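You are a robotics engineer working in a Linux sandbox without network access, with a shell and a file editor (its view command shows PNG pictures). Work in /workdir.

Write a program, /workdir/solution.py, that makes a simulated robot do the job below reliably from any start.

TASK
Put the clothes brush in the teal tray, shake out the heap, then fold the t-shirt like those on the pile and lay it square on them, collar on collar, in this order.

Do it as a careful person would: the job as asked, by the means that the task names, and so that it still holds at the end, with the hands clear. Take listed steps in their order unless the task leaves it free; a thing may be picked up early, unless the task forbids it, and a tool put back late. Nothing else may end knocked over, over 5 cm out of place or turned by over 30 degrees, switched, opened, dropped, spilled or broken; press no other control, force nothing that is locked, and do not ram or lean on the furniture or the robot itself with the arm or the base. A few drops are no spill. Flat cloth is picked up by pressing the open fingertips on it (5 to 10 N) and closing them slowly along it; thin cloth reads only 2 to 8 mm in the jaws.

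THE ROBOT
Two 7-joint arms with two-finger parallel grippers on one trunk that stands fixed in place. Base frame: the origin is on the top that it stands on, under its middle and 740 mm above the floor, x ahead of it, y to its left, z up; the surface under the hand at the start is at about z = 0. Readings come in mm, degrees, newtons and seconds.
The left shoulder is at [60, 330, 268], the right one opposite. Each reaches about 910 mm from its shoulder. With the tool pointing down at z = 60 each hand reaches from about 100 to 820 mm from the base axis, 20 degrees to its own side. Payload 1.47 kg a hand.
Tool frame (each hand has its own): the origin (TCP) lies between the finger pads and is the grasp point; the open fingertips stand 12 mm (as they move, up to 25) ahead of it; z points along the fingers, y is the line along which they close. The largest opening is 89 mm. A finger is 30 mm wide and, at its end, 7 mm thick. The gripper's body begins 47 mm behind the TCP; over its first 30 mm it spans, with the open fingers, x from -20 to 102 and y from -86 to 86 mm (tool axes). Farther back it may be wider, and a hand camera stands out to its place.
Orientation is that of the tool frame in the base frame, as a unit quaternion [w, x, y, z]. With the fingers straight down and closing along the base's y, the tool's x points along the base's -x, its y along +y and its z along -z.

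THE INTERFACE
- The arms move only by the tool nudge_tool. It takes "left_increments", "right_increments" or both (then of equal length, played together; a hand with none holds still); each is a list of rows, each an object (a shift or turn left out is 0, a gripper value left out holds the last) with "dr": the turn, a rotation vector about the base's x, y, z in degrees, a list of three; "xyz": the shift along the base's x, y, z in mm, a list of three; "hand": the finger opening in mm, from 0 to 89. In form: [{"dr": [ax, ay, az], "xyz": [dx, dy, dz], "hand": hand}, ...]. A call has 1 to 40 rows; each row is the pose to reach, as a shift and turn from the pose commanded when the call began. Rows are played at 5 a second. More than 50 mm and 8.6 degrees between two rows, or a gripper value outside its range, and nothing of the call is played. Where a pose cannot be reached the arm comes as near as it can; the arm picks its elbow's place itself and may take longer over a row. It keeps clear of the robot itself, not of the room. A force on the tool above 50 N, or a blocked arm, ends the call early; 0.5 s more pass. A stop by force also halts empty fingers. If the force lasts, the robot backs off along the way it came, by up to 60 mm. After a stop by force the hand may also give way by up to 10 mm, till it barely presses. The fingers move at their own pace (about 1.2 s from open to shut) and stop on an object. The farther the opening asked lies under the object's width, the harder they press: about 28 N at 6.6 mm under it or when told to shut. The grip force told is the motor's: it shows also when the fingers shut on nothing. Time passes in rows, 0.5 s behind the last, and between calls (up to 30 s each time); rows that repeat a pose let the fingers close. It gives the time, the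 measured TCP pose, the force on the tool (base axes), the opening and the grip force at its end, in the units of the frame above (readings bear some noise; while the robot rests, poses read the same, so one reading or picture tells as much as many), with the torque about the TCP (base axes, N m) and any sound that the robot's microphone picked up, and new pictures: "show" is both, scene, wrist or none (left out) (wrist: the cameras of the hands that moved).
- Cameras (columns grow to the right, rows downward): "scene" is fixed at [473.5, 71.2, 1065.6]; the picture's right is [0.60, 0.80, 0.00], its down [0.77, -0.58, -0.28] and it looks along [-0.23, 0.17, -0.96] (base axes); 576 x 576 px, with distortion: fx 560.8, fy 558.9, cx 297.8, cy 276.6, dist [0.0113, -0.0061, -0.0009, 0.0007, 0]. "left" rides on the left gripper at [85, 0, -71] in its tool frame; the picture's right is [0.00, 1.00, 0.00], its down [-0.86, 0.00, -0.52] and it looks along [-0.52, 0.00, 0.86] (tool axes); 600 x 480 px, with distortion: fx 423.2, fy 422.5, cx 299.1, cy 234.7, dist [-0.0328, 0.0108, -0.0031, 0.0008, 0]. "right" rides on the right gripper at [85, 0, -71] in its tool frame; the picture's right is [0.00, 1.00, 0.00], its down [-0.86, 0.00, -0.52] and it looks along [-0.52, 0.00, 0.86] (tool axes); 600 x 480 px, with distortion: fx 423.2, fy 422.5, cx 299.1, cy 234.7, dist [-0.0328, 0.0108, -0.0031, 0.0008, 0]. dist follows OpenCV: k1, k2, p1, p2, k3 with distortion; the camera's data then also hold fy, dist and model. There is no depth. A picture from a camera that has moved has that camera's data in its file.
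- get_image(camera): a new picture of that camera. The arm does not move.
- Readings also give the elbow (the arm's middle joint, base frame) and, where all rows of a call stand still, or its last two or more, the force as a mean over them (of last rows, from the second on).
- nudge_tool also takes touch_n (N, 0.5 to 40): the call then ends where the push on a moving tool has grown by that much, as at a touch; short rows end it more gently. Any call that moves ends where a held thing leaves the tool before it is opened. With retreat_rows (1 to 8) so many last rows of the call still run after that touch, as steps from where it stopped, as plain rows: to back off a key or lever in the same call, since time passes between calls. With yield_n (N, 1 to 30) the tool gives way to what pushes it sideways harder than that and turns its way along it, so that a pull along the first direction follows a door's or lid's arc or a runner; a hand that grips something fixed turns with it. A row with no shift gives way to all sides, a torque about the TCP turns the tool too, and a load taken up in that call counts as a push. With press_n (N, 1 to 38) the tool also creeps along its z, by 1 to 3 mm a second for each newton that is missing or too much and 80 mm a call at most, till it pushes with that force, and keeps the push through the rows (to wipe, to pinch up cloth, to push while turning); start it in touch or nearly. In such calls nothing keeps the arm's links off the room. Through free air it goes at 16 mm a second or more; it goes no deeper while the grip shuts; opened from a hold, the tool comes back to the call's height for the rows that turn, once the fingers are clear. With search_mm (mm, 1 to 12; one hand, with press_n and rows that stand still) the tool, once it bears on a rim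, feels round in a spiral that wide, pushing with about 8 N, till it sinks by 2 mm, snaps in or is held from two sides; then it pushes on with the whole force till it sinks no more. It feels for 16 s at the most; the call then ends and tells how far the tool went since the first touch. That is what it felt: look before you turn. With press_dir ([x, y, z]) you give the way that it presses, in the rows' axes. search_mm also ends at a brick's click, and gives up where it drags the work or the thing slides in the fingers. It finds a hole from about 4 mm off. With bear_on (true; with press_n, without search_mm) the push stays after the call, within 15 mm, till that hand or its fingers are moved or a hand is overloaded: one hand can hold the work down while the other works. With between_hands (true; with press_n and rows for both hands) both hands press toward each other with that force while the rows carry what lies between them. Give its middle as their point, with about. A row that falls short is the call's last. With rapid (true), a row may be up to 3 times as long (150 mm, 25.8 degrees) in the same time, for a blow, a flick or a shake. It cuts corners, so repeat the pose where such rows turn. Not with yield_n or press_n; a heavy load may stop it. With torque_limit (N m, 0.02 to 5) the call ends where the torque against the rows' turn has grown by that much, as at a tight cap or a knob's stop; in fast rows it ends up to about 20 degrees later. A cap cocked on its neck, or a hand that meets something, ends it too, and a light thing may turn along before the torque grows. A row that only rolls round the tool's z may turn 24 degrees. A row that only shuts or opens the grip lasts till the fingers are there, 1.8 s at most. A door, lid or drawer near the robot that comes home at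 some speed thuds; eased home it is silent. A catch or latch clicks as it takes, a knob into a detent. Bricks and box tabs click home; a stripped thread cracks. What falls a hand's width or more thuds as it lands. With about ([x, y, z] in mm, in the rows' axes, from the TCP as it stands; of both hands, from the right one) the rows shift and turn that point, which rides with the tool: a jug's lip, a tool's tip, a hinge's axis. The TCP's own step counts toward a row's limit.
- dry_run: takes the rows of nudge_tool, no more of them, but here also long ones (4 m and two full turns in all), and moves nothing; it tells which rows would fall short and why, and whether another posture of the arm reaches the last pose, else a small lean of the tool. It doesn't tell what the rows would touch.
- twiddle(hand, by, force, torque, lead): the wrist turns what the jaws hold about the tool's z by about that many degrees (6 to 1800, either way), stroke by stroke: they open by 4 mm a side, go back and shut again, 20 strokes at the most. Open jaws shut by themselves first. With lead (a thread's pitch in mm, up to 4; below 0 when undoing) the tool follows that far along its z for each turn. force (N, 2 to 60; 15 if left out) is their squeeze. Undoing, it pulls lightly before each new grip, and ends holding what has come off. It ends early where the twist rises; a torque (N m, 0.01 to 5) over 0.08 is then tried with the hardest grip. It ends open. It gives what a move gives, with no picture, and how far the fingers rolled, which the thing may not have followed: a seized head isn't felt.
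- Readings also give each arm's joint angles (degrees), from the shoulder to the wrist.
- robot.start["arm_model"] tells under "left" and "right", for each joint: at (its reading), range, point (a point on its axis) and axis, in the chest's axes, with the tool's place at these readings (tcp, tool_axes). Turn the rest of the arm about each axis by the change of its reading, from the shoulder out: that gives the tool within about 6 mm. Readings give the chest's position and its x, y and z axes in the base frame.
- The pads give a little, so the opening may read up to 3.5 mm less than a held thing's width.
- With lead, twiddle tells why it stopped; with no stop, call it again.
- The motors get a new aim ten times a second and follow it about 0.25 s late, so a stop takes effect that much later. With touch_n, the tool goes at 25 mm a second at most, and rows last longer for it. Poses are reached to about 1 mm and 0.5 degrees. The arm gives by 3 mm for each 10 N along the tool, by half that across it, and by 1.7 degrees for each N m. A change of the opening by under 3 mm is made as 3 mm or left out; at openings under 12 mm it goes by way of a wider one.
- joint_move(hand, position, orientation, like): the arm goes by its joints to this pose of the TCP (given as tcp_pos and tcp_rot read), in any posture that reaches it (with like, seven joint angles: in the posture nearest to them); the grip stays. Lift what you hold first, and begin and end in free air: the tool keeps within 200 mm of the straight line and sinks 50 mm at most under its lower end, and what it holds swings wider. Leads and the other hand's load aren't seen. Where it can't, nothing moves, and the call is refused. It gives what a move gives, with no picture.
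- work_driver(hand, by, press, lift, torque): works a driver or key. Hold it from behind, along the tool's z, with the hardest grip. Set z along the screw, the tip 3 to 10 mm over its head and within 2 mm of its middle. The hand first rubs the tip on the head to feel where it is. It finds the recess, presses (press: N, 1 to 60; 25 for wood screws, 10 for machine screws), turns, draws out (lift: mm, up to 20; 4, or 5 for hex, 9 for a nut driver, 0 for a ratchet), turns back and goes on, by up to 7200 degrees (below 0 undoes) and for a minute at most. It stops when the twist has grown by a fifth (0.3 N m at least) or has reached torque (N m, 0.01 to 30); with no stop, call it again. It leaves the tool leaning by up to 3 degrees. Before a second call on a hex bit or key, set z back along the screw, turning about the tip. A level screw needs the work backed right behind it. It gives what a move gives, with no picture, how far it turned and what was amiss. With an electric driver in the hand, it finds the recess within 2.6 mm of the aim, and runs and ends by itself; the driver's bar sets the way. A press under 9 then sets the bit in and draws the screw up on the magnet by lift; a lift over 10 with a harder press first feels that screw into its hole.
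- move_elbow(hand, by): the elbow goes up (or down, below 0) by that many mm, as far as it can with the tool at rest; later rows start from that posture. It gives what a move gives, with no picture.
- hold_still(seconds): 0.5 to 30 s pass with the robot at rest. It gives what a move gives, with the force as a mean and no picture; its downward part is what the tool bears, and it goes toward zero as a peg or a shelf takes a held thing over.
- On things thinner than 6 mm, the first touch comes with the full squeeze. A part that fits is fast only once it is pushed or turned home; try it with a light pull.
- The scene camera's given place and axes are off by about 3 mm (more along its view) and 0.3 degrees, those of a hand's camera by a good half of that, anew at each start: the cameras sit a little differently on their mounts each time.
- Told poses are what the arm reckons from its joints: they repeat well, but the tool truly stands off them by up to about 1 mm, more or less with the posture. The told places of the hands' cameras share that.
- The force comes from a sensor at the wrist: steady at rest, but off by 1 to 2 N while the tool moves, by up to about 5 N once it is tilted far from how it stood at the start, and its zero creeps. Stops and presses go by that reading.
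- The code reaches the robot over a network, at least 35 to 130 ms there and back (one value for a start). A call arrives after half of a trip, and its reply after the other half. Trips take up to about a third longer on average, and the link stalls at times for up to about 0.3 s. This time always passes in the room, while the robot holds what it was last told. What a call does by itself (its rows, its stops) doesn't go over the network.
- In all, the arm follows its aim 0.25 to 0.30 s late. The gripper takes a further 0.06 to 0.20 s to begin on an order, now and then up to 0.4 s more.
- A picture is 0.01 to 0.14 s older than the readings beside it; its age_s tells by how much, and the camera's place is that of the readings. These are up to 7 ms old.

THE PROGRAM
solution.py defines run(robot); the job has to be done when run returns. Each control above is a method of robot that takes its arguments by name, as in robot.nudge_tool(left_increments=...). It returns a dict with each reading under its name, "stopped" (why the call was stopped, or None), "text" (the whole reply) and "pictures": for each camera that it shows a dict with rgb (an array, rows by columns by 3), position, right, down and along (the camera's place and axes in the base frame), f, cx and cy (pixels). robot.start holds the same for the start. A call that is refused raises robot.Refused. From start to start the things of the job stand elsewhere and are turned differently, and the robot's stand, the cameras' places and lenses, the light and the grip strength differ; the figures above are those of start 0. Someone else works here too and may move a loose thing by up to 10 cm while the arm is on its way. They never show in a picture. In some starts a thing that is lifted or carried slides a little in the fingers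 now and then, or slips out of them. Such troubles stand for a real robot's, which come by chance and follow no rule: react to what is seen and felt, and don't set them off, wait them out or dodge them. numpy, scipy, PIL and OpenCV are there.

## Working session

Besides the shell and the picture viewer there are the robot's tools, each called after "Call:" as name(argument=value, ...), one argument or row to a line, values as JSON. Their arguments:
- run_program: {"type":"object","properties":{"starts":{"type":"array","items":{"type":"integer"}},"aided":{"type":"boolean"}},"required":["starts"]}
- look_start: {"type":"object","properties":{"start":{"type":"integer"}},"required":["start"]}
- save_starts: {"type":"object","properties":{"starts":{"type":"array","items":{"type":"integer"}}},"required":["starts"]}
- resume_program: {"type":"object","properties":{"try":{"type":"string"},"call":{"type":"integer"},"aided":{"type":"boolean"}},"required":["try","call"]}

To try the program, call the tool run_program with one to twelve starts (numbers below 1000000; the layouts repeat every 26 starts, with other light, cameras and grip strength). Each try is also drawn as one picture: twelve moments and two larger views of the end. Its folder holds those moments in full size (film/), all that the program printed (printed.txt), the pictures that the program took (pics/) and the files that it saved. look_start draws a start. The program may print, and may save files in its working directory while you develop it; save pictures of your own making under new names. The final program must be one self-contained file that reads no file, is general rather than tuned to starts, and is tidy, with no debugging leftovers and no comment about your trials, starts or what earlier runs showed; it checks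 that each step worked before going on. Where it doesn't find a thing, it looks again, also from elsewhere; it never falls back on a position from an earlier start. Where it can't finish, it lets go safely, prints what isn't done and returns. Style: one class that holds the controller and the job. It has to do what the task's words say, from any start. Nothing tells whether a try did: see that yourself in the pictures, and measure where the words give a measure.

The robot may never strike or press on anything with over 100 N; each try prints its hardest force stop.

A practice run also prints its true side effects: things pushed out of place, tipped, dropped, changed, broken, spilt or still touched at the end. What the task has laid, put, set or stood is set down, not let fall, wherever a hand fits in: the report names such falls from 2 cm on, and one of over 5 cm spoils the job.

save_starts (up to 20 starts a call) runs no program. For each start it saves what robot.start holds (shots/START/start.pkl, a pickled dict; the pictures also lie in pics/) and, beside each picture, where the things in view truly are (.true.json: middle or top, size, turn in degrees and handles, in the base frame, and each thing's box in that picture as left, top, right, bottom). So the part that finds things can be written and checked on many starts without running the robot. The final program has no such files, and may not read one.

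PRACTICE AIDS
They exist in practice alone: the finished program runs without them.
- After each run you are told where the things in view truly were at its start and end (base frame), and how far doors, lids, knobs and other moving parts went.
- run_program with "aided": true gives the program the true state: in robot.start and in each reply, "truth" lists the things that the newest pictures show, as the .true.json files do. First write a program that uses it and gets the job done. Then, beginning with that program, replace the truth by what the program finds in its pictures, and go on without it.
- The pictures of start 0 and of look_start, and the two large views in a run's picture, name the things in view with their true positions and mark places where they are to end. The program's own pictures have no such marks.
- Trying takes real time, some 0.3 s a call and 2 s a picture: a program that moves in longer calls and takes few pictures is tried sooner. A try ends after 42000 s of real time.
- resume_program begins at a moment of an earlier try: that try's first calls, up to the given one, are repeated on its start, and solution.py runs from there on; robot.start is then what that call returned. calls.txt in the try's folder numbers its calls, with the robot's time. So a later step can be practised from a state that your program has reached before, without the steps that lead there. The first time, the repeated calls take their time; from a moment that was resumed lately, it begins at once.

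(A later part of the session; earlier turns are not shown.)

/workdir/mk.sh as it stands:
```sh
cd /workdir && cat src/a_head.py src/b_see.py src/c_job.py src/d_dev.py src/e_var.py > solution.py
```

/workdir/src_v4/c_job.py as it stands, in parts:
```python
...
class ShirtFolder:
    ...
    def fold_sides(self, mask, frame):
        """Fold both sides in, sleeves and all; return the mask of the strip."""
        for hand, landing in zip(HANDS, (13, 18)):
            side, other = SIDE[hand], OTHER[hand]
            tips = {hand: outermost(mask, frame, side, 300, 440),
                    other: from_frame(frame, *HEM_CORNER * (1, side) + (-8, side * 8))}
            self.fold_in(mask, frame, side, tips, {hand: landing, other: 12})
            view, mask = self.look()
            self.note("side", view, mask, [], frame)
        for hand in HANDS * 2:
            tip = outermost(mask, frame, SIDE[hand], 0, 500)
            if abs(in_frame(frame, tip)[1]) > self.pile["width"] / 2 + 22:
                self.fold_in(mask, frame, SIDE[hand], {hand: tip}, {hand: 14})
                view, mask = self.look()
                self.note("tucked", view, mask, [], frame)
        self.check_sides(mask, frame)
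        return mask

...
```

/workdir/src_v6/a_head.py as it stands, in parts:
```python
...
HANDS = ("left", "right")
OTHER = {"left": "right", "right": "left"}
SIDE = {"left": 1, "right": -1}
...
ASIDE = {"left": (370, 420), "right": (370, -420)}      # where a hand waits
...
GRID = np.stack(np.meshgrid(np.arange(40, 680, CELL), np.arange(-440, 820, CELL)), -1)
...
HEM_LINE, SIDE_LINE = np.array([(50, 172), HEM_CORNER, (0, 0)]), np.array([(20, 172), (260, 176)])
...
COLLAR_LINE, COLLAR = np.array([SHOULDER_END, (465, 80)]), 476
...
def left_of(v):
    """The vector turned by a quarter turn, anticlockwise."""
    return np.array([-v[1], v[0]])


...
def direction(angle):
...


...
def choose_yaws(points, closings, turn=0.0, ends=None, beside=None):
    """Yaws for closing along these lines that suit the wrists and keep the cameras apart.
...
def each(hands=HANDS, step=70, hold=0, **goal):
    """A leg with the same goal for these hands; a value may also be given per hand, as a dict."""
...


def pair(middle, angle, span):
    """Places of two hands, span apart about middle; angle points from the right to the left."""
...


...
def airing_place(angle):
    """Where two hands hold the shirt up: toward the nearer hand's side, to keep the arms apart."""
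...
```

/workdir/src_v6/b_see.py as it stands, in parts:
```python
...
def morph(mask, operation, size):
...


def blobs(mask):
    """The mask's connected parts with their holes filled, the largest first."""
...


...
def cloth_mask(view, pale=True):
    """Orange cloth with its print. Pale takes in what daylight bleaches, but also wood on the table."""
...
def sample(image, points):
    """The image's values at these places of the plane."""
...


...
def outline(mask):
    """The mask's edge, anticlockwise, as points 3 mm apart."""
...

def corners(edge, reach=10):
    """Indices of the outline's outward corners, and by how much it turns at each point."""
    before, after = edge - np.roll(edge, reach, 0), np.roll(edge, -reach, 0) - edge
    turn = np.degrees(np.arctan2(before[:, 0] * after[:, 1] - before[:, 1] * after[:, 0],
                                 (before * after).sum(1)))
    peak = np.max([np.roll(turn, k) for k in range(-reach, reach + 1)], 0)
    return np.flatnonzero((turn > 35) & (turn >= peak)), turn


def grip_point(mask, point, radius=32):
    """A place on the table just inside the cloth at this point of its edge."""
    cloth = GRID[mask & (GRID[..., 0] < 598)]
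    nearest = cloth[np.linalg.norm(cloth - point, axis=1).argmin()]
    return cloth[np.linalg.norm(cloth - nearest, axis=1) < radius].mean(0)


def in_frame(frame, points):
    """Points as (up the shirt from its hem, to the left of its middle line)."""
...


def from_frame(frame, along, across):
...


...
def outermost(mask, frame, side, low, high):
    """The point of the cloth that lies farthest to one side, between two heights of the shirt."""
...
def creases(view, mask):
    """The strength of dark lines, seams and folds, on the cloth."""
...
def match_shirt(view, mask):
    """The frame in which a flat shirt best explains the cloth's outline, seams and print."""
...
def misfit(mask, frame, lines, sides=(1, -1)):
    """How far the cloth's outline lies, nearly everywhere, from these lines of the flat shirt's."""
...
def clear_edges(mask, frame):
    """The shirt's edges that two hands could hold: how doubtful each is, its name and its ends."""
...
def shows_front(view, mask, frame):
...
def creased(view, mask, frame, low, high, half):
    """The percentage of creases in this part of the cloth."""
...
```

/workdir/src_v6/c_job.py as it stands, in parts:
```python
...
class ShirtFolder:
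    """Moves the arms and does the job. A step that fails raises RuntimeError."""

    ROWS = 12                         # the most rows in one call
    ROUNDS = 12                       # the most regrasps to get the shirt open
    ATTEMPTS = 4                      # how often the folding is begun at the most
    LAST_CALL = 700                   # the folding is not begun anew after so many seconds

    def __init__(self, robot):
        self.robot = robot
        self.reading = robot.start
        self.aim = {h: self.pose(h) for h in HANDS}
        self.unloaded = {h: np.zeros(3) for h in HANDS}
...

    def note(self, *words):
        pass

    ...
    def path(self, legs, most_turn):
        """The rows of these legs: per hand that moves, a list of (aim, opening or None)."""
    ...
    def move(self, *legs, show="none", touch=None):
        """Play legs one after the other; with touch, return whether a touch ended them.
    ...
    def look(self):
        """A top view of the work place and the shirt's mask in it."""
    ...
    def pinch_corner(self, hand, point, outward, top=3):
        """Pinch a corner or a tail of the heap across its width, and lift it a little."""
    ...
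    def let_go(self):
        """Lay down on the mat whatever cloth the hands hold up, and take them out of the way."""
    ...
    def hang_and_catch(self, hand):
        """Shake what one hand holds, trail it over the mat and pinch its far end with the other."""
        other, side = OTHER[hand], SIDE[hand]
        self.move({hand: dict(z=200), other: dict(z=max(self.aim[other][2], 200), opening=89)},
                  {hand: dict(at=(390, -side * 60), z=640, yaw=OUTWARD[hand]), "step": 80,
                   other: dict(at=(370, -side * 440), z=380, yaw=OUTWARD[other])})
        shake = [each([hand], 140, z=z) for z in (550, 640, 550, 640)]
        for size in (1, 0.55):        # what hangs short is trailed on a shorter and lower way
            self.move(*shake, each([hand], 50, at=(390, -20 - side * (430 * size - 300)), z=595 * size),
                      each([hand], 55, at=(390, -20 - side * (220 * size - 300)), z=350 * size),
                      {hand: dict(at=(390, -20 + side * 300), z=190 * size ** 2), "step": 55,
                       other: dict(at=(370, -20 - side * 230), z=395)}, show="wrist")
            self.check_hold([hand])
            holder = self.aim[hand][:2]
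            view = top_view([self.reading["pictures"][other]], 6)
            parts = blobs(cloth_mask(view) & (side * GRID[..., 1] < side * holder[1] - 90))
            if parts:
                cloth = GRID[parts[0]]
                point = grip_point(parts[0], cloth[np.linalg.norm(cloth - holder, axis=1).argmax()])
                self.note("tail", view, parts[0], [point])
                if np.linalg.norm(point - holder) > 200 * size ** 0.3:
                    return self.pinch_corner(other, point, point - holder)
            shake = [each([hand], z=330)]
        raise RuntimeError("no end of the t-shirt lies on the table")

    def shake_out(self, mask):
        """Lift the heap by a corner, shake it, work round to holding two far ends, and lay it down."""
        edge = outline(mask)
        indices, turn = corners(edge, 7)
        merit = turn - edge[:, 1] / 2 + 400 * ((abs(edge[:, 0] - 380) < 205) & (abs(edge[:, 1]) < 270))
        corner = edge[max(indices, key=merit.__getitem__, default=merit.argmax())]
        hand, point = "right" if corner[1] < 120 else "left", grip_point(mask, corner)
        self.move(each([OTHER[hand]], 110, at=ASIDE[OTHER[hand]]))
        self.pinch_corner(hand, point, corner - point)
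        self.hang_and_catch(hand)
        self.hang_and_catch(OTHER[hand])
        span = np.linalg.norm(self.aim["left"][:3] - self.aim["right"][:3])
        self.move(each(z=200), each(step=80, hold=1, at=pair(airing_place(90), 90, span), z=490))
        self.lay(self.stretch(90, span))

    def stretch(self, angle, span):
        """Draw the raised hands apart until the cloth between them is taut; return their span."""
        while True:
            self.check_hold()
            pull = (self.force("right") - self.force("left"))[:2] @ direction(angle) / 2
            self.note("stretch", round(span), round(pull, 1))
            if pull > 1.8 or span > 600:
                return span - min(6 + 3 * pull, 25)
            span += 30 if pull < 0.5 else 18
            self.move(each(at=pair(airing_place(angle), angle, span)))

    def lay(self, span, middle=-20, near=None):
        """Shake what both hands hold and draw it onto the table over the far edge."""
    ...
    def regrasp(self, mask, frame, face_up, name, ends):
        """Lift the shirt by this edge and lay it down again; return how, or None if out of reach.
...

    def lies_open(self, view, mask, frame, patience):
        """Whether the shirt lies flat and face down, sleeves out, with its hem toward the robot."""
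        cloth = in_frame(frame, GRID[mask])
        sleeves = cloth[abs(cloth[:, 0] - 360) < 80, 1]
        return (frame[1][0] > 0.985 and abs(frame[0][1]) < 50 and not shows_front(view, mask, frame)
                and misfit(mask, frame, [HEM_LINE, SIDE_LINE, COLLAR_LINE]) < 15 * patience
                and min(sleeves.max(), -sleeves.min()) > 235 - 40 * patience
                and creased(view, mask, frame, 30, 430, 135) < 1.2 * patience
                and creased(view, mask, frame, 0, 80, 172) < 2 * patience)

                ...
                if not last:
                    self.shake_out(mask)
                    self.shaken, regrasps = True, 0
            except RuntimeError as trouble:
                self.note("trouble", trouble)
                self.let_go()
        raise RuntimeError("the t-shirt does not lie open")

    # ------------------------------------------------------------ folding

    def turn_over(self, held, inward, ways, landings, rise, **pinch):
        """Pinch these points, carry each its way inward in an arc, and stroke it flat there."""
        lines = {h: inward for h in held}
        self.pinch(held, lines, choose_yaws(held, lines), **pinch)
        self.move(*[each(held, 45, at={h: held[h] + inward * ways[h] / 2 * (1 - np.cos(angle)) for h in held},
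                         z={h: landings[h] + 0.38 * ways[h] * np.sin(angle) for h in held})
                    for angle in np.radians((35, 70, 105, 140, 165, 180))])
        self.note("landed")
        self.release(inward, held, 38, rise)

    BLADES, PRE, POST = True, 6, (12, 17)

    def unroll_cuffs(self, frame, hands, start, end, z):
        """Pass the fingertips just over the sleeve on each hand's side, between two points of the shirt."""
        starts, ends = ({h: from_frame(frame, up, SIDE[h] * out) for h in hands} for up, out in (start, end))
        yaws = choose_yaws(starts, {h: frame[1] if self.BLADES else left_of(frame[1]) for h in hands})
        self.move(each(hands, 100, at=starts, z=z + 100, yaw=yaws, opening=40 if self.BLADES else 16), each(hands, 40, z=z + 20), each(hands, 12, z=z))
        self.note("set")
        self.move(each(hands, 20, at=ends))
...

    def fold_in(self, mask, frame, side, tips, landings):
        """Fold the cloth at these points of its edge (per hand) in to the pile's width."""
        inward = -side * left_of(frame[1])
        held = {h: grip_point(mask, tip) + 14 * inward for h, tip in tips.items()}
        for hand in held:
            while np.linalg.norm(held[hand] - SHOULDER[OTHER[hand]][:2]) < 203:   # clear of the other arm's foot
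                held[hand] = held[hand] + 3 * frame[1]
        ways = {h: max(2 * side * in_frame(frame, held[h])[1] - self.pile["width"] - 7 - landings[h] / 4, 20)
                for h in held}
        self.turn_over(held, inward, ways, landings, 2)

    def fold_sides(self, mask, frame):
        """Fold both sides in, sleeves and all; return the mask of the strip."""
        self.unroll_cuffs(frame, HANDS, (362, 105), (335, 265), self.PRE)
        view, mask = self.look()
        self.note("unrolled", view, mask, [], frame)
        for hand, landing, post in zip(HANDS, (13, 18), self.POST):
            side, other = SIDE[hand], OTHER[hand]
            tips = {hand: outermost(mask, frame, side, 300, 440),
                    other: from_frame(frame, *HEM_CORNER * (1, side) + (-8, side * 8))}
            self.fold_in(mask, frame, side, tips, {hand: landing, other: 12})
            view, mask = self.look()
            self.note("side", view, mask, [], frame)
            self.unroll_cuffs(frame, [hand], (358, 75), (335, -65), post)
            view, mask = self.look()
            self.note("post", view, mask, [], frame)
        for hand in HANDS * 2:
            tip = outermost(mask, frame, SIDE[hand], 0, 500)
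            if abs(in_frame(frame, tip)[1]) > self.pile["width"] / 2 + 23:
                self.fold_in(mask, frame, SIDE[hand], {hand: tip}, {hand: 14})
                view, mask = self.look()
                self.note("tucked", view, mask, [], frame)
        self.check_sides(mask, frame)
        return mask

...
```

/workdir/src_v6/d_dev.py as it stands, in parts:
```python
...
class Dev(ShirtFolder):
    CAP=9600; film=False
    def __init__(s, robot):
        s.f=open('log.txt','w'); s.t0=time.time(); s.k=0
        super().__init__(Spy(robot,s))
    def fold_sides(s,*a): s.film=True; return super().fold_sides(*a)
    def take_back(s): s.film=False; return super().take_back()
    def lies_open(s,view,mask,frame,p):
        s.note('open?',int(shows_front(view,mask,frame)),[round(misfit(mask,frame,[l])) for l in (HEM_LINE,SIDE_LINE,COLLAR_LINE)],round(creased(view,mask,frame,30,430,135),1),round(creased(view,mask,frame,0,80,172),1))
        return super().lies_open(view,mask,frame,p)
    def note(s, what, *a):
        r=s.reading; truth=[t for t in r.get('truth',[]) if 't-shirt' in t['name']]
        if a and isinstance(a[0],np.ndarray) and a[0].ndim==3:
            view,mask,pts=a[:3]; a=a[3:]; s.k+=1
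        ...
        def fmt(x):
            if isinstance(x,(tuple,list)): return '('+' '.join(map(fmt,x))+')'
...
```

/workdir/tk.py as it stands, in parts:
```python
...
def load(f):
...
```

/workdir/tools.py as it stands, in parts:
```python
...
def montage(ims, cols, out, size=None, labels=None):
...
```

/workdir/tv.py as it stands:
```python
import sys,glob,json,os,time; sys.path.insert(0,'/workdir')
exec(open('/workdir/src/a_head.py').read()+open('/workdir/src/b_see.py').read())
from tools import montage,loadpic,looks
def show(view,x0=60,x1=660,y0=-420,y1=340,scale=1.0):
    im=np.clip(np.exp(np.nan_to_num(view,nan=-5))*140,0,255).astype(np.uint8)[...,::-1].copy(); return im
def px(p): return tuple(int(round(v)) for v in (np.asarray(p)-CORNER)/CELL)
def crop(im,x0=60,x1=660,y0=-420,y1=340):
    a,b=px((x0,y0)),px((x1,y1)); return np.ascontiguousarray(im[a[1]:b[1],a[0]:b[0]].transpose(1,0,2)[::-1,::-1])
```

View /workdir/tmp/m.png

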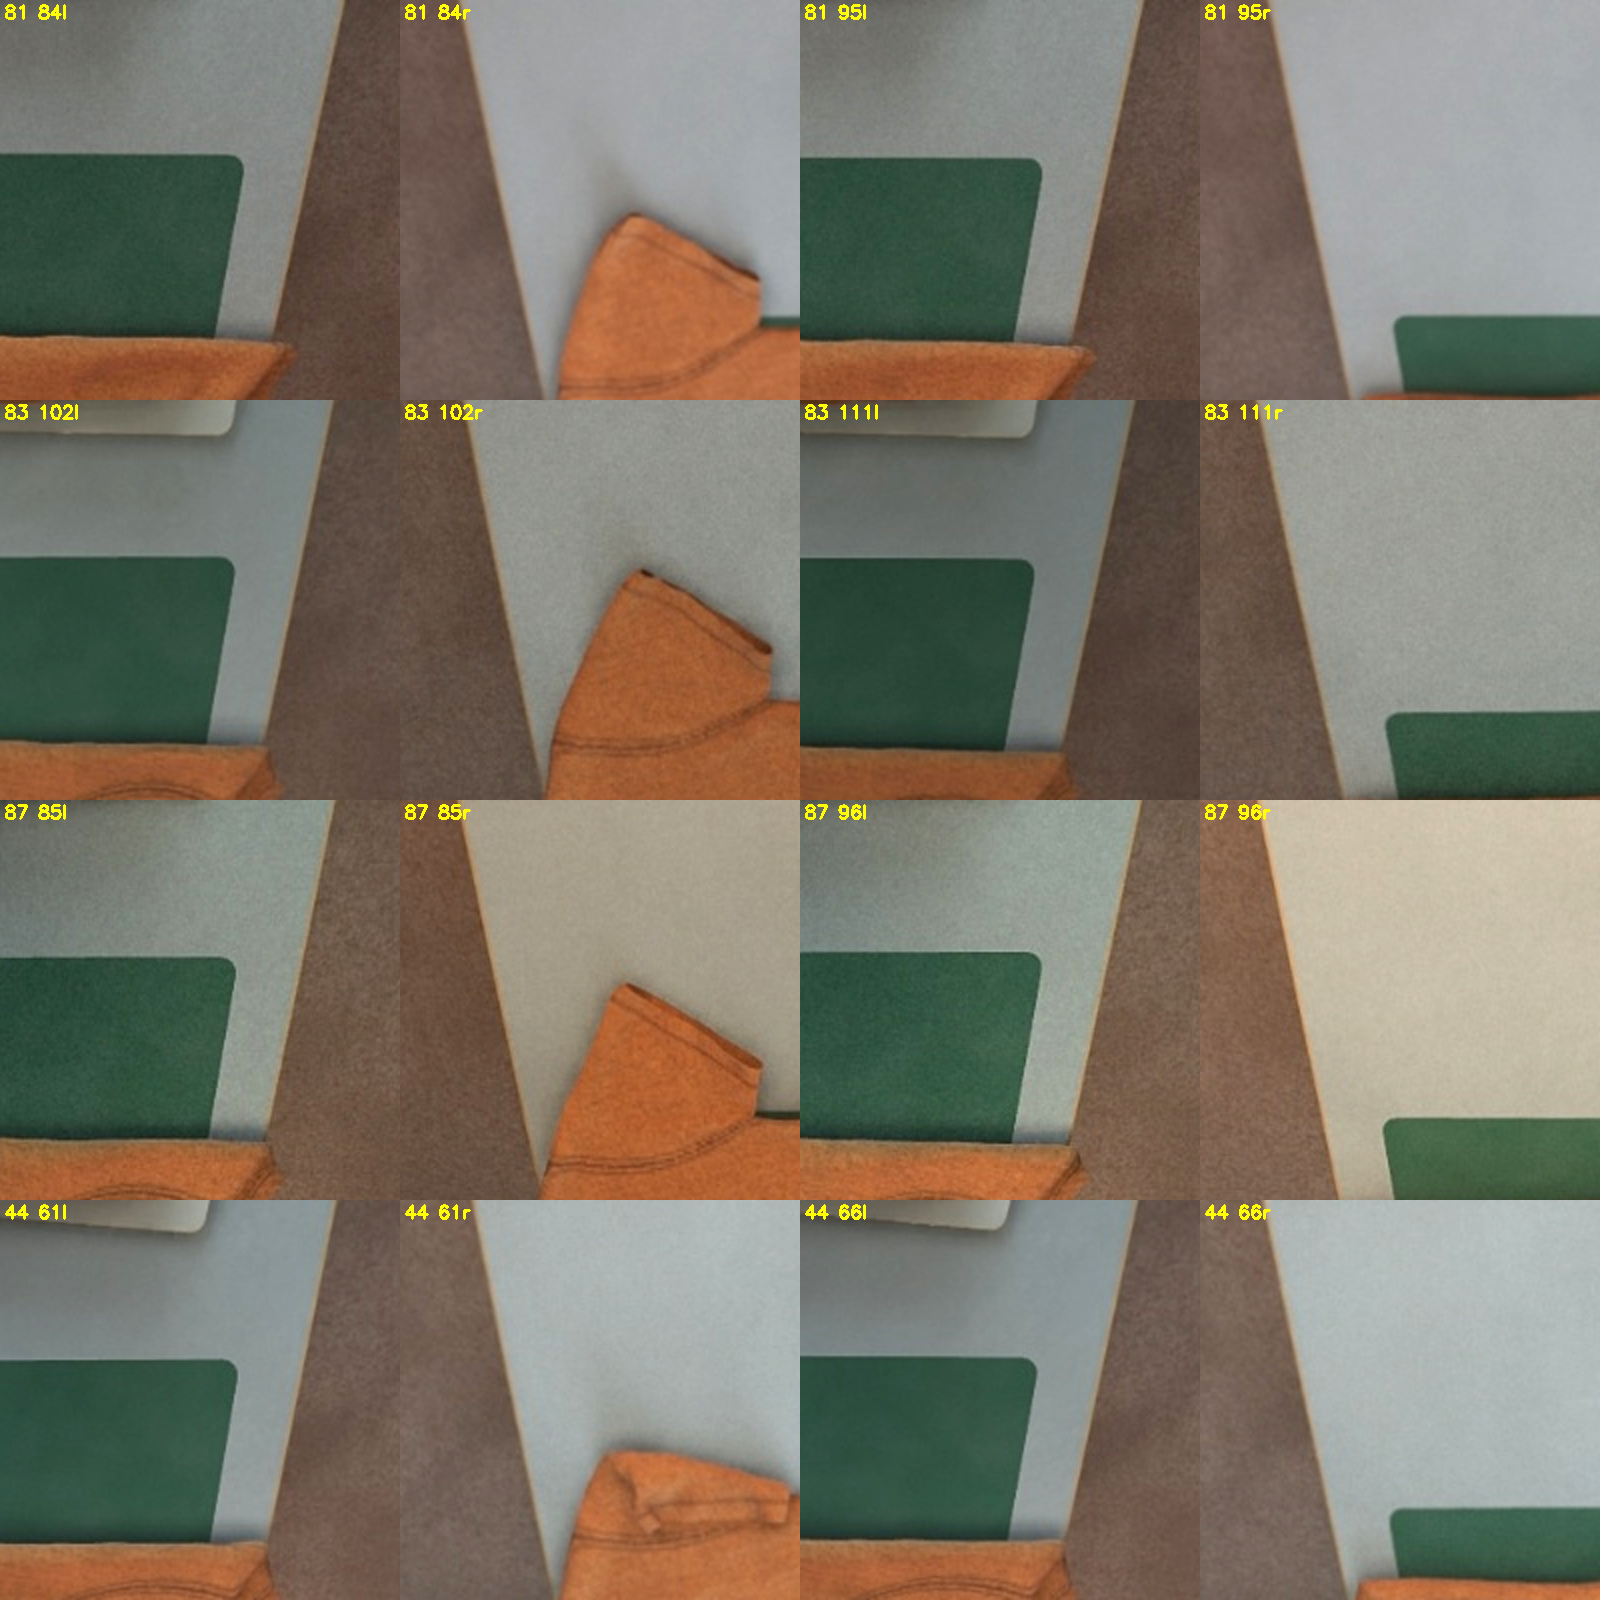

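```bash
cd /workdir && cat > t23.py <<'E'
"""sleeves of all open states, with features"""
from tv import *
import pickle,re
def local(view,fr,k,side):
    a,b=np.meshgrid(np.arange(440,260,-1/k),np.arange(110,280,1/k),indexing='ij'); P=from_frame(fr,a,side*b)
    return np.dstack([sample(np.nan_to_num(view[...,c],nan=-5),P) for c in range(view.shape[2])])
items=[]
for d in sorted(glob.glob('runs/01[2356]_*')):
    for f in sorted(glob.glob(d+'/v*.pkl')):
        v=pickle.load(open(f,'rb'))
        if v['what']!='state': continue
        view=v['view'].astype(np.float32); mask=v['mask']; fr=[r for r in v['rest'] if isinstance(r,tuple)][0]
        if not (fr[1][0]>0.985 and abs(fr[0][1])<50 and not shows_front(view,mask,fr) and misfit(mask,fr,[HEM_LINE,SIDE_LINE])<16 and misfit(mask,fr,[COLLAR_LINE])<22): continue
        cr=creases(view,mask)
        for side in (1,-1):
            reach=side*in_frame(fr,outermost(mask,fr,side,300,440))[1]
            ups=np.arange(305,376,5.); 
            # best straight dark line across the sleeve
            best=max((np.mean(np.minimum(sample(cr,from_frame(fr,ups,side*np.linspace(a,b,len(ups)))),0.2)),a,b) for a in range(162,200,2) for b in range(max(a-12,162),a+30,2))
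            along,across=np.moveaxis(in_frame(fr,GRID),-1,0); part=(abs(along-345)<35)&(side*across>162)&morph(mask,cv2.MORPH_ERODE,20)
            share=100*(cr[part]>0.07).mean()
            im=np.clip(np.exp(local(view,fr,0.8,side))*190,0,255).astype(np.uint8)[...,::-1].copy()
            items.append((share,reach,best[0],im,d[6:8]+'_'+d.split('start')[-1]))
items.sort(key=lambda i:(i[1]>242,i[0]))
for s,r,b,im,n in items:
    cv2.putText(im,'%d %d %d'%(r,s,100*b),(2,14),0,0.5,(255,255,255),1); cv2.putText(im,n,(80,140),0,0.4,(255,255,0),1)
montage([i[3] for i in items],13,'tmp/m.png'); print(len(items))
E
python3 t23.py
```

```text
94
```

View /workdir/tmp/m.png

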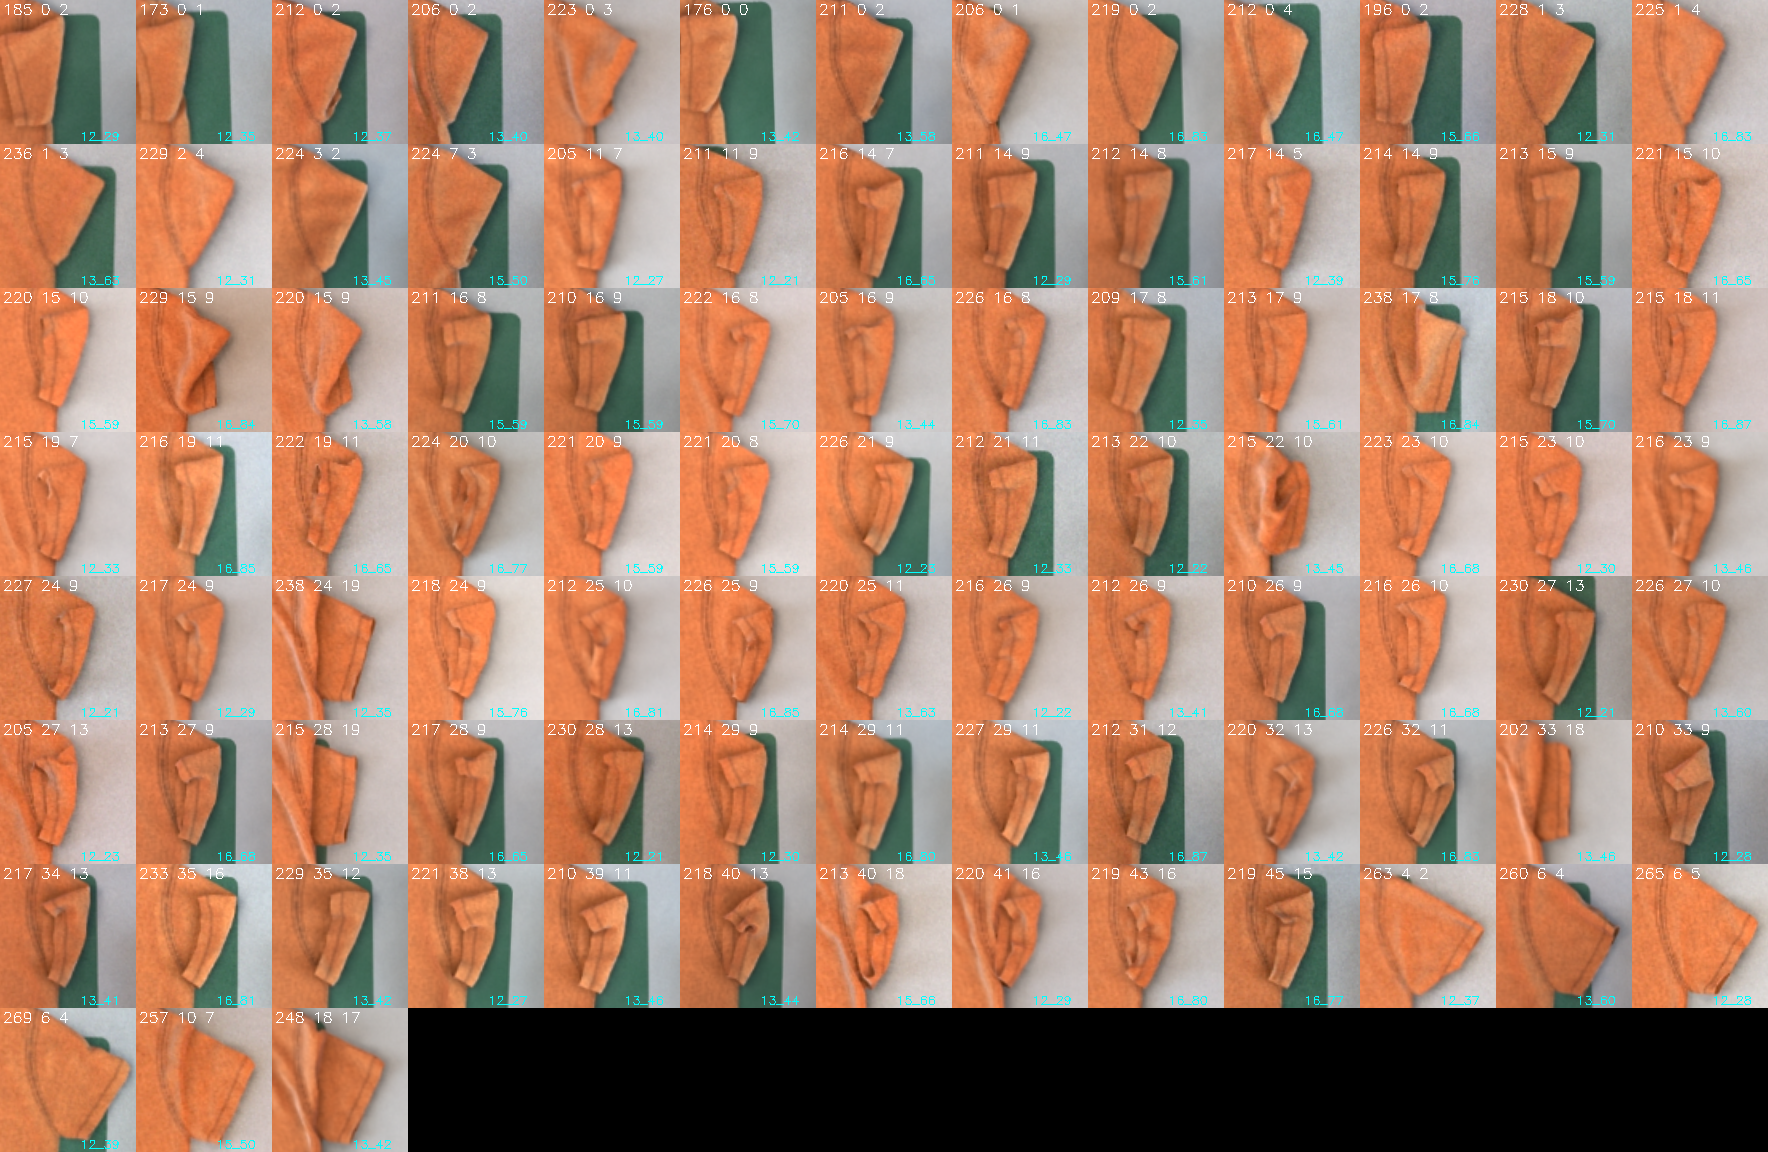

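```bash
cd /workdir && python3 - <<'E'
import glob,re
rows=[]
for d in sorted(glob.glob('runs/01[2356]_*')):
    n=int(d.split('start')[-1])%26
    H='A' if n in (0,1,4,12,15,17,21,22) else 'B' if n in (2,11,13,14,16) else 'C' if n in (3,5,6,8,18,19,23) else 'D'
    L=open(d+'/log.txt').read().splitlines(); seq=[]; span=None; ops=[]; first=None
    for i,l in enumerate(L):
        w=l.split()
        if len(w)<3: continue
        if w[2]=='pinched' and first is None: first=re.findall(r'\[(-?\d+),(-?\d+),-?\d+\] o(\d\.\d|1\d\.\d)',l)
        if w[2]=='stretch': span=w[3]; ops=re.findall(r' o([\d.]+)',l)
        if w[2]=='tail': seq.append('t')
        if w[2]=='trouble' and seq: seq.append('!')
        if w[2]=='state':
            if seq or span: seq.append(('[%s %s]'%(span,'/'.join(ops)) if seq and seq[-1]=='t' else '')+w[4][:2]+str(int(float(w[5]))))
            else: seq.append('')
            span=None
        if w[2] in('landed','unrolled'): seq.append('OPEN'); break
    if len(seq)>2: rows.append((H,d[6:8]+'_'+d.split('start')[-1],first and first[0],' '.join(seq)))
for r in sorted(rows): print(*r)
E
```

```text
A 12_21 ('482', '38', '7.6')  t t [560 4.0/4.0]he9 he5 sh16 OPEN
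A 12_22 ('534', '-27', '6.0')  t t [345 7.2/7.2]sh20 si80 si49 sh13 he-7 sh19 OPEN
A 12_27 ('515', '-4', '5.5')  t t [479 5.5/4.1]sh23 he-3 he-4 OPEN
A 12_30 ('432', '82', '12.0')  t t [487 4.3/4.3]sh39 he6 sh16 OPEN
A 13_41 ('431', '46', '6.0')  t t t [454 8.8/4.3]si55 he3 he-1 he-3 OPEN
A 13_47 ('539', '-22', '6.0')  t t
A 13_56 ('433', '78', '9.5')  t t
A 16_47 ('540', '-25', '4.3')  t t [426 4.1/9.7]sh64 si66 sh18 he37 sh15 !
A 16_56 ('535', '-25', '4.9')  t t [404 4.2/6.8]sh18 sh32 ! sh113 t t
A 16_78 ('534', '-26', '5.6')  t t [419 4.8/4.4]sh33 sh24 t t [414 6.0/5.3]sh44
B 12_28 ('397', '71', '5.1')  t t [519 5.1/6.9]si53 he6 he-3 ! sh21 he-9 sh18 OPEN
B 12_37 ('398', '71', '7.2')  t t [481 9.6/6.0]sh27 he39 sh19 OPEN
B 12_39 ('487', '81', '7.5')  t t t [505 4.3/4.1]he-6 he-9 sh16 OPEN
B 13_40 ('395', '71', '5.9')  t t [499 6.7/3.7]si67 he9 sh13 OPEN
B 13_42 ('398', '70', '8.0')  t t t [454 4.0/4.8]he47 he12 sh13 he-7 he-7 OPEN
B 13_63 ('483', '84', '12.1')  t t t [520 4.4/4.0]sh13 he13 he0 he-8 OPEN
B 15_66 ('344', '49', '7.6')  t t [442 4.8/4.0]sh12 he25 sh14 OPEN
B 16_65 ('485', '-41', '5.9')  t t [419 6.4/4.4]he-10 he-7 he-8 sh16 OPEN
B 16_68 ('486', '-41', '6.5')  t t [364 7.1/4.1]si41 sh18 he-5 he-8 he-3 OPEN
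B 16_80 ('482', '-43', '5.8')  t t [442 7.0/3.5]sh22 he-4 he-1 sh20 OPEN
C 12_23 ('464', '60', '14.1')  t t t [535 3.5/4.0]he-6 he-7 he-8 OPEN
C 12_29 ('348', '74', '5.6')  t t [549 2.4/4.0]sh11 he4 sh18 he-4 he-8 OPEN
C 12_31 ('434', '-53', '9.8')  t t t [517 3.9/3.9]sh12 he7 sh17 OPEN
C 13_44 ('433', '-64', '4.5')  t t [545 6.1/3.5]sh13 he7 he-5 OPEN
C 13_45 ('467', '77', '8.6')  t t [531 4.3/3.9]sh14 he8 sh14 OPEN
C 13_58 ('468', '57', '14.5')  t t t [520 4.5/4.5]sh45 he32 t t [524 3.5/4.0]sh12 he6 sh12 OPEN
C 13_60 ('467', '78', '8.4')  t t [544 4.0/4.8]he-3 he-9 sh17 OPEN
C 15_70 ('432', '-60', '6.1')  t t [492 4.8/4.5]he17 he25 he-1 he-4 OPEN
C 16_81 ('433', '-55', '7.5')  t t t [469 4.7/4.7]he-6 he-2 he-8 OPEN
C 16_83 ('437', '-58', '6.0')  t t t [540 4.3/3.1]sh11 he-6 sh15 he-1 he-1 OPEN
C 16_84 ('435', '-58', '5.3')  t t [431 6.7/4.8]he20 sh19 OPEN
D 12_33 ('534', '16', '6.5')  t t [470 6.5/4.7]he51 si48 sh11 he3 sh17 OPEN
D 12_35 ('454', '48', '5.6')  t t [513 4.4/4.8]sh11 sh17 he5 sh13 he9 sh12 OPEN
D 13_46 ('480', '21', '8.4')  t t [451 4.0/4.4]si56 sh143 t t [468 4.8/3.5]he22 he-4 he-2 sh13 OPEN
D 13_50 ('346', '443', '0.0')  t ! sh191
D 15_50 ('531', '18', '6.0')  t t [554 3.1/7.2]he24 sh17 he4 sh13 OPEN
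D 15_59 ('528', '15', '6.0')  t t [569 3.2/5.3]sh11 he-5 he0 he-4 sh18 OPEN
D 15_61 ('538', '13', '6.3')  t t [471 6.0/4.8]sh12 he-1 he-7 OPEN
D 15_76 ('532', '19', '6.0')  t t [519 3.2/3.6]sh12 he0 he-4 OPEN
D 16_77 ('488', '-56', '10.1')  t ! si254 t t [522 4.7/4.7]he-7 he-5 he-9 OPEN
D 16_85 ('487', '-59', '12.2')  t ! si231 t t [530 3.4/4.2]sh13 he-3 he1 he-4
D 16_87 ('490', '-54', '9.9')  t t [511 4.3/4.1]sh14 he20 he-10 OPEN
```

```bash
cd /workdir && python3 - <<'E'
p='src/c_job.py'; s=open(p).read()
def rep(a,b):
    global s
    assert s.count(a)==1,(s.count(a),a); s=s.replace(a,b)
def cut(a,b,new=''):
    global s
    i=s.index(a); j=s.index(b,i); s=s[:i]+new+s[j:]
rep("ROUNDS = 12  ","ROUNDS = 16  ")
rep("""{hand: dict(z=200), other: dict(z=max(self.aim[other][2], 200), opening=89)},""",
    """each(z={h: max(self.aim[h][2], 200) for h in HANDS}, opening={hand: None, other: 89}),""")
rep("shake = [each([hand], 140, z=z) for z in (550, 640, 550, 640)]","shake = [each([hand], 140, 1, z=z) for z in (510, 640, 510, 640)]")
cut("    def shake_out(self, mask):","    def stretch(self",'''    def shake_out(self, mask):
        """Lift the heap by a corner, shake it, work round to holding two far ends, and lay it down."""
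        corner = free_corner(mask)
        hand, point = "right" if corner[1] < 120 else "left", grip_point(mask, corner)
        self.move(each([OTHER[hand]], 110, at=ASIDE[OTHER[hand]]))
        self.pinch_corner(hand, point, corner - point)
        self.hang_and_catch(hand)
        for holder in (OTHER[hand], hand, OTHER[hand]):
            self.hang_and_catch(holder)
            span = np.linalg.norm(self.aim["left"][:3] - self.aim["right"][:3])
            self.move(each(z=200), each(step=80, hold=1, at=pair(airing_place(90), 90, span), z=490))
            span = self.stretch(90, span)
            if span > 445:            # nearly the shirt's diagonal
                break
        self.lay(span)

''')
cut("    def lies_open(self","    # ------------------------------------------------------------ folding",'''    def unroll_cuffs(self, frame, hands):
        """Pass the fingers just over the sleeve on each hand's side, to push its turned-back cuff out."""
        starts, ends = ({h: from_frame(frame, up, SIDE[h] * out) for h in hands} for up, out in ((362, 105), (336, 255)))
        yaws = choose_yaws(starts, {h: left_of(frame[1]) for h in hands})
        self.move(each(hands, 100, at=starts, z=108, yaw=yaws, opening=16), each(hands, 40, z=28), each(hands, 12, z=8))
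        jammed = self.move(each(hands, 20, at=ends), touch=5)
        self.note("stroked", jammed)
        self.move(each(hands, 40, z=90))

    def spread_out(self):
        """Shake out the heap and regrasp the shirt until it lies open; return its mask and frame."""
        last, regrasps, cuff_tries = None, 0, 0
        for count in range(self.ROUNDS):
            view, mask = self.look()
            frame = match_shirt(view, mask)
            face_up, late = shows_front(view, mask, frame), self.reading["t"] > self.LAST_CALL
            edges = sorted(clear_edges(mask, frame), key=lambda edge: edge[0] + 25 * (edge[1] == last and edge[0] > 5))
            self.note("state", view, mask, edges[0][2], edges[0][1], np.round(edges[0][0]), frame)
            cuffs = {}
            if self.shaken and not face_up and lies_open(view, mask, frame, max(1, 0.6 + count / 10)):
                cuffs, regrasps, cuff_tries = turned_cuffs(view, mask, frame), 0, cuff_tries + 1
                self.note("cuffs", cuffs)
                if not cuffs or cuff_tries > 3 or count > self.ROUNDS - 5 or late:
                    return mask, frame
                edges = [edge for edge in edges if edge[1] == "shoulders"] + edges   # brings the cuffs on top
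            if self.reading["t"] > self.LAST_CALL + 150:
                break
            try:
                if cuffs and all(cuffs.values()) and last != "cuffs":
                    self.unroll_cuffs(frame, list(cuffs))
                    last = "cuffs"
                    continue
                done = (self.regrasp(mask, frame, face_up, name, ends)
                        for doubt, name, ends in edges if self.shaken and doubt < 80 and regrasps < 6)
                last, regrasps = next(filter(None, done), None), regrasps + 1
                if not last:
                    self.shake_out(mask)
                    self.shaken, regrasps = True, 0
            except RuntimeError as trouble:
                self.note("trouble", trouble)
                self.let_go()
        raise RuntimeError("the t-shirt does not lie open")

''')
cut("    BLADES, PRE, POST","    def fold_in(self")
cut("        self.unroll_cuffs(frame, HANDS, (362","            side, other = SIDE","        for hand, landing in zip(HANDS, (13, 18)):\n")
cut("            self.unroll_cuffs(frame, [hand], (358","        for hand in HANDS * 2:")
open(p,'w').write(s)

p='src/b_see.py'; s=open(p).read()
cut("def corners(edge","def grip_point",'''def free_corner(mask):
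    """The corner of the cloth that stands out most from it, if possible in the middle of the work place."""
    edge, cloth = outline(mask), GRID[mask]
    crowding = np.array([(np.linalg.norm(cloth - point, axis=1) < 70).sum() for point in edge])
    handy = (abs(edge[:, 0] - 380) < 205) & (abs(edge[:, 1]) < 270)
    return edge[np.argmin(crowding + len(cloth) * ~handy)]


''')
s+='''

def lies_open(view, mask, frame, patience):
    """Whether the shirt lies flat and straight before the robot, hem first, with its sleeves beside it."""
    return (frame[1][0] > 0.985 and -50 < frame[0][1] < 25
            and misfit(mask, frame, [HEM_LINE, SIDE_LINE]) < 15 * patience
            and misfit(mask, frame, [COLLAR_LINE]) < 20 * patience
            and min(sleeve_reach(mask, frame, side) for side in (1, -1)) > 235 - 40 * patience
            and creased(view, mask, frame, 30, 430, 135) < 1.2 * patience
            and creased(view, mask, frame, 0, 80, 172) < 2 * patience)


def sleeve_reach(mask, frame, side):
    return side * in_frame(frame, outermost(mask, frame, side, 280, 440))[1]


def turned_cuffs(view, mask, frame):
    """For each hand on whose side the cuff is turned back: whether it shows on top of the sleeve."""
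    along, across = np.moveaxis(in_frame(frame, GRID), -1, 0)
    lines, band = creases(view, mask) > 0.07, morph(mask, cv2.MORPH_ERODE, 20) & (abs(along - 345) < 35)
    sleeves = {h: band & (SIDE[h] * across > 162) for h in HANDS if sleeve_reach(mask, frame, SIDE[h]) < 242}
    return {h: lines[sleeve].sum() > 0.09 * sleeve.sum() for h, sleeve in sleeves.items()}
'''
open(p,'w').write(s)
p='src/d_dev.py'; s=open(p).read()
cut("    def lies_open(s","    def note(s")
rep("CAP=9600","CAP=14500")
rep("        r=s.reading; truth","""        if what=='state': view,mask,frame=a[0],a[1],a[-1]; a=(*a,int(shows_front(view,mask,frame)),[round(misfit(mask,frame,[l])) for l in (HEM_LINE,SIDE_LINE,COLLAR_LINE)],round(creased(view,mask,frame,30,430,135),1),round(creased(view,mask,frame,0,80,172),1))
        r=s.reading; truth""")
open(p,'w').write(s)
E
cat > src/e_var.py <<'E'
def variant(j,n):
    if os.environ.get('MOCKFLAT'):
        def flat():
            view,mask=j.look(); frame=match_shirt(view,mask); j.unroll_cuffs(frame,HANDS); j.look(); j.unroll_cuffs(frame,['right']); view,mask=j.look(); return mask,frame
        j.spread_out=flat
        j.check_sides=lambda *a: None
        j.ATTEMPTS=1
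E
sh mk.sh; grep -n "corners(" src/*.py; MOCKFLAT=1 python3 tm.py 21 1 flat 2>&1 | tail -3; cut -c1-150 tmp/mock_start21/log.txt | head -5; python3 tm.py 22 1 | tail -3;  cut -c1-150 tmp/mock_start22/log.txt | grep -vE "pressed|pinched|stretch" | head -12
python3 - <<'E'
import sys; sys.path.insert(0,'/workdir')
from tv import *
import pickle,json
for d in sorted(glob.glob('runs/01[356]_*')):
    v=pickle.load(open(f'{d}/v01.pkl','rb')); view=v['view'].astype(np.float32); mask=blobs(cloth_mask(view)&(GRID[...,1]<290))[0]
    n=int(d.split('start')[-1])%26
    H='A' if n in (0,1,4,12,15,17,21,22) else 'B' if n in (2,11,13,14,16) else 'C' if n in (3,5,6,8,18,19,23) else 'D'
    print(H,free_corner(mask).round().astype(int),end='; ')
print()
for n in range(26):
    for f in glob.glob(f'shots/{n}/**/*scene*.true.json',recursive=True):
        T=json.load(open(f)); T=T if isinstance(T,list) else T.get('things',T)
        for t in T:
            if 'board' in t['name']:
                fr=(np.array(t['centre'][:2]),direction(t['yaw']-90)); w,l=t['size'][:2]; c=from_frame(fr,l/2,-w/2); print(c.round().astype(int),end=' ')
print(t)
E
```

```text
Not done: the t-shirt does not lie neat and square on the pile
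robot time 91.90000000000049
#7 16/3 stroked False | l [461,254,8] o16.0 Fz0.0 r [459,-256,8] o16.0 Fz0.0
#11 24/3 stroked False | l [370,260,490] o89.0 Fz0.0 r [459,-256,8] o16.0 Fz0.0
#14 30/4 pressed | l [465,269,0] o40.0 Fz7.4 r [143,164,0] o40.0 Fz5.9
#15 32/5 pinched | l [465,249,1] o4.0 Fz15.4 r [143,144,0] o4.0 Fz12.4
#16 35/6 landed | l [464,-22,13] o4.0 Fz-0.0 r [143,84,12] o4.0 Fz0.0
Not done: the t-shirt does not lie open
robot time 862.8918918919404
#16 29/4 state v01 shoulders 159.0 ([419,135] [0.95,-0.31]) 0 (215 214 133) 0.1 0.6 | l [370,260,490] o89.0 Fz0.0 r [370,-300,490] o89.0 Fz0.0
#25 46/6 tail v02 | l [370,210,395] o89.0 Fz0.0 r [390,-320,190] o4.0 Fz0.0
#34 65/10 tail v03 | l [390,280,190] o4.0 Fz0.0 r [370,-250,395] o89.0 Fz0.0
#47 89/16 state v04 shoulders 117.0 ([361,171] [-0.08,-1]) 1 (114 158 93) 0.5 0.1 | l [370,260,490] o89.0 Fz0.0 r [370,-300,490] o89.0 Fz0.0
#56 107/19 tail v05 | l [390,280,190] o4.0 Fz0.0 r [370,-250,395] o89.0 Fz0.0
#65 125/23 tail v06 | l [370,210,395] o89.0 Fz0.0 r [390,-320,190] o4.0 Fz0.0
#79 150/29 state v07 side 84.0 ([467,178] [-0.36,-0.93]) 1 (70 114 113) 0.4 0.0 | l [370,260,490] o89.0 Fz0.0 r [370,-300,490] o89.0 Fz0.0
#88 168/32 tail v08 | l [390,280,190] o4.0 Fz0.0 r [370,-250,395] o89.0 Fz0.0
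#97 186/36 tail v09 | l [370,210,395] o89.0 Fz0.0 r [390,-320,190] o4.0 Fz0.0
#111 211/41 state v10 side 105.0 ([487,168] [-0.52,-0.85]) 1 (82 124 152) 0.4 0.0 | l [370,260,490] o89.0 Fz0.0 r [370,-300,490] o89.0 Fz0.0
#120 229/45 tail v11 | l [390,280,190] o4.0 Fz0.0 r [370,-250,395] o89.0 Fz0.0
#129 247/48 tail v12 | l [370,210,395] o89.0 Fz0.0 r [390,-320,190] o4.0 Fz0.0
B [320  39]; A [329  75]; B [322  41]; C [542 -38]; C [541 -34]; D [548  -5]; A [550 -51]; D [548  -5]; A [325  75]; C [542 -31]; C [541 -40]; B [322  45]; A [550 -51]; D [547  -2]; A [325  74]; D [544 -11]; D [550 -12]; A [548 -53]; B [320  42]; B [326  39]; B [323  40]; C [543 -34]; A [329  77]; D [548  -5]; A [550 -52]; A [325  75]; B [320  40]; B [323  39]; D [550  -5]; A [327  73]; B [324  43]; C [544 -33]; C [546 -34]; C [545 -34]; D [546  -1]; D [548 -10]; 
[527 338] [583 323] [545 313] [512 343] [595 331] [551 307] [545 343] [494 335] [560 338] [533 310] [566 341] [537 304] [533 350] [513 310] [595 340] [527 329] [532 311] [498 333] [514 338] [579 345] [528 335] [566 324] [526 310] [550 308] {'name': 'teal tray', 'centre': [407.0, 635.0, 10.0], 'size': [75.0, 160.0, 20.0], 'yaw': 97.0, 'tilt': 0, 'foot_top_z': [0.0, 20.0], 'box': [365, 411, 443, 507]}
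```

```bash
cd /workdir && python3 - <<'E'
import sys; sys.path.insert(0,'/workdir')
from tv import *
import pickle,json,collections
M=[]
for d in sorted(glob.glob('runs/01[2356]_*')):
    v=pickle.load(open(f'{d}/v01.pkl','rb')); view=v['view'].astype(np.float32); mask=blobs(cloth_mask(view)&(GRID[...,1]<290))[0]
    n=int(d.split('start')[-1])%26
    M.append(('A' if n in (0,1,4,12,15,17,21,22) else 'B' if n in (2,11,13,14,16) else 'C' if n in (3,5,6,8,18,19,23) else 'D',mask))
for R in (55,70,85,100,120):
    C=collections.Counter()
    for H,mask in M:
        edge, cloth = outline(mask), GRID[mask]
        c=edge[np.argmin([(np.linalg.norm(cloth - p, axis=1) < R).sum() for p in edge])]
        C[H,int(c[0]//40*40),int(c[1]//40*40)]+=1
    print(R,sorted(C.items()))
E
```

```text
55 [(('A', 320, 40), 14), (('B', 320, 0), 2), (('B', 320, 40), 8), (('B', 360, 120), 1), (('B', 400, 120), 1), (('C', 400, -80), 4), (('C', 520, -40), 7), (('D', 520, -40), 11)]
70 [(('A', 320, 40), 10), (('A', 520, -80), 4), (('B', 320, 0), 4), (('B', 320, 40), 8), (('C', 520, -80), 1), (('C', 520, -40), 10), (('D', 520, -40), 11)]
85 [(('A', 320, 40), 5), (('A', 520, -80), 9), (('B', 320, 0), 7), (('B', 320, 40), 5), (('C', 520, -80), 1), (('C', 520, -40), 10), (('D', 520, -40), 11)]
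100 [(('A', 320, 40), 1), (('A', 520, -80), 13), (('B', 320, 0), 8), (('B', 320, 40), 4), (('C', 520, -40), 11), (('D', 520, -40), 11)]
120 [(('A', 320, 40), 1), (('A', 520, -80), 13), (('B', 320, 0), 6), (('B', 320, 40), 6), (('C', 520, -80), 2), (('C', 520, -40), 9), (('D', 520, -40), 11)]
```

```bash
cd /workdir && sed -i 's/axis=1) < 70).sum() for point in edge/axis=1) < 60).sum() for point in edge/' src/b_see.py && sh mk.sh && python3 -c "import solution" && rm -rf src_v7 && cp -r src src_v7
```

```text
(no output)
```

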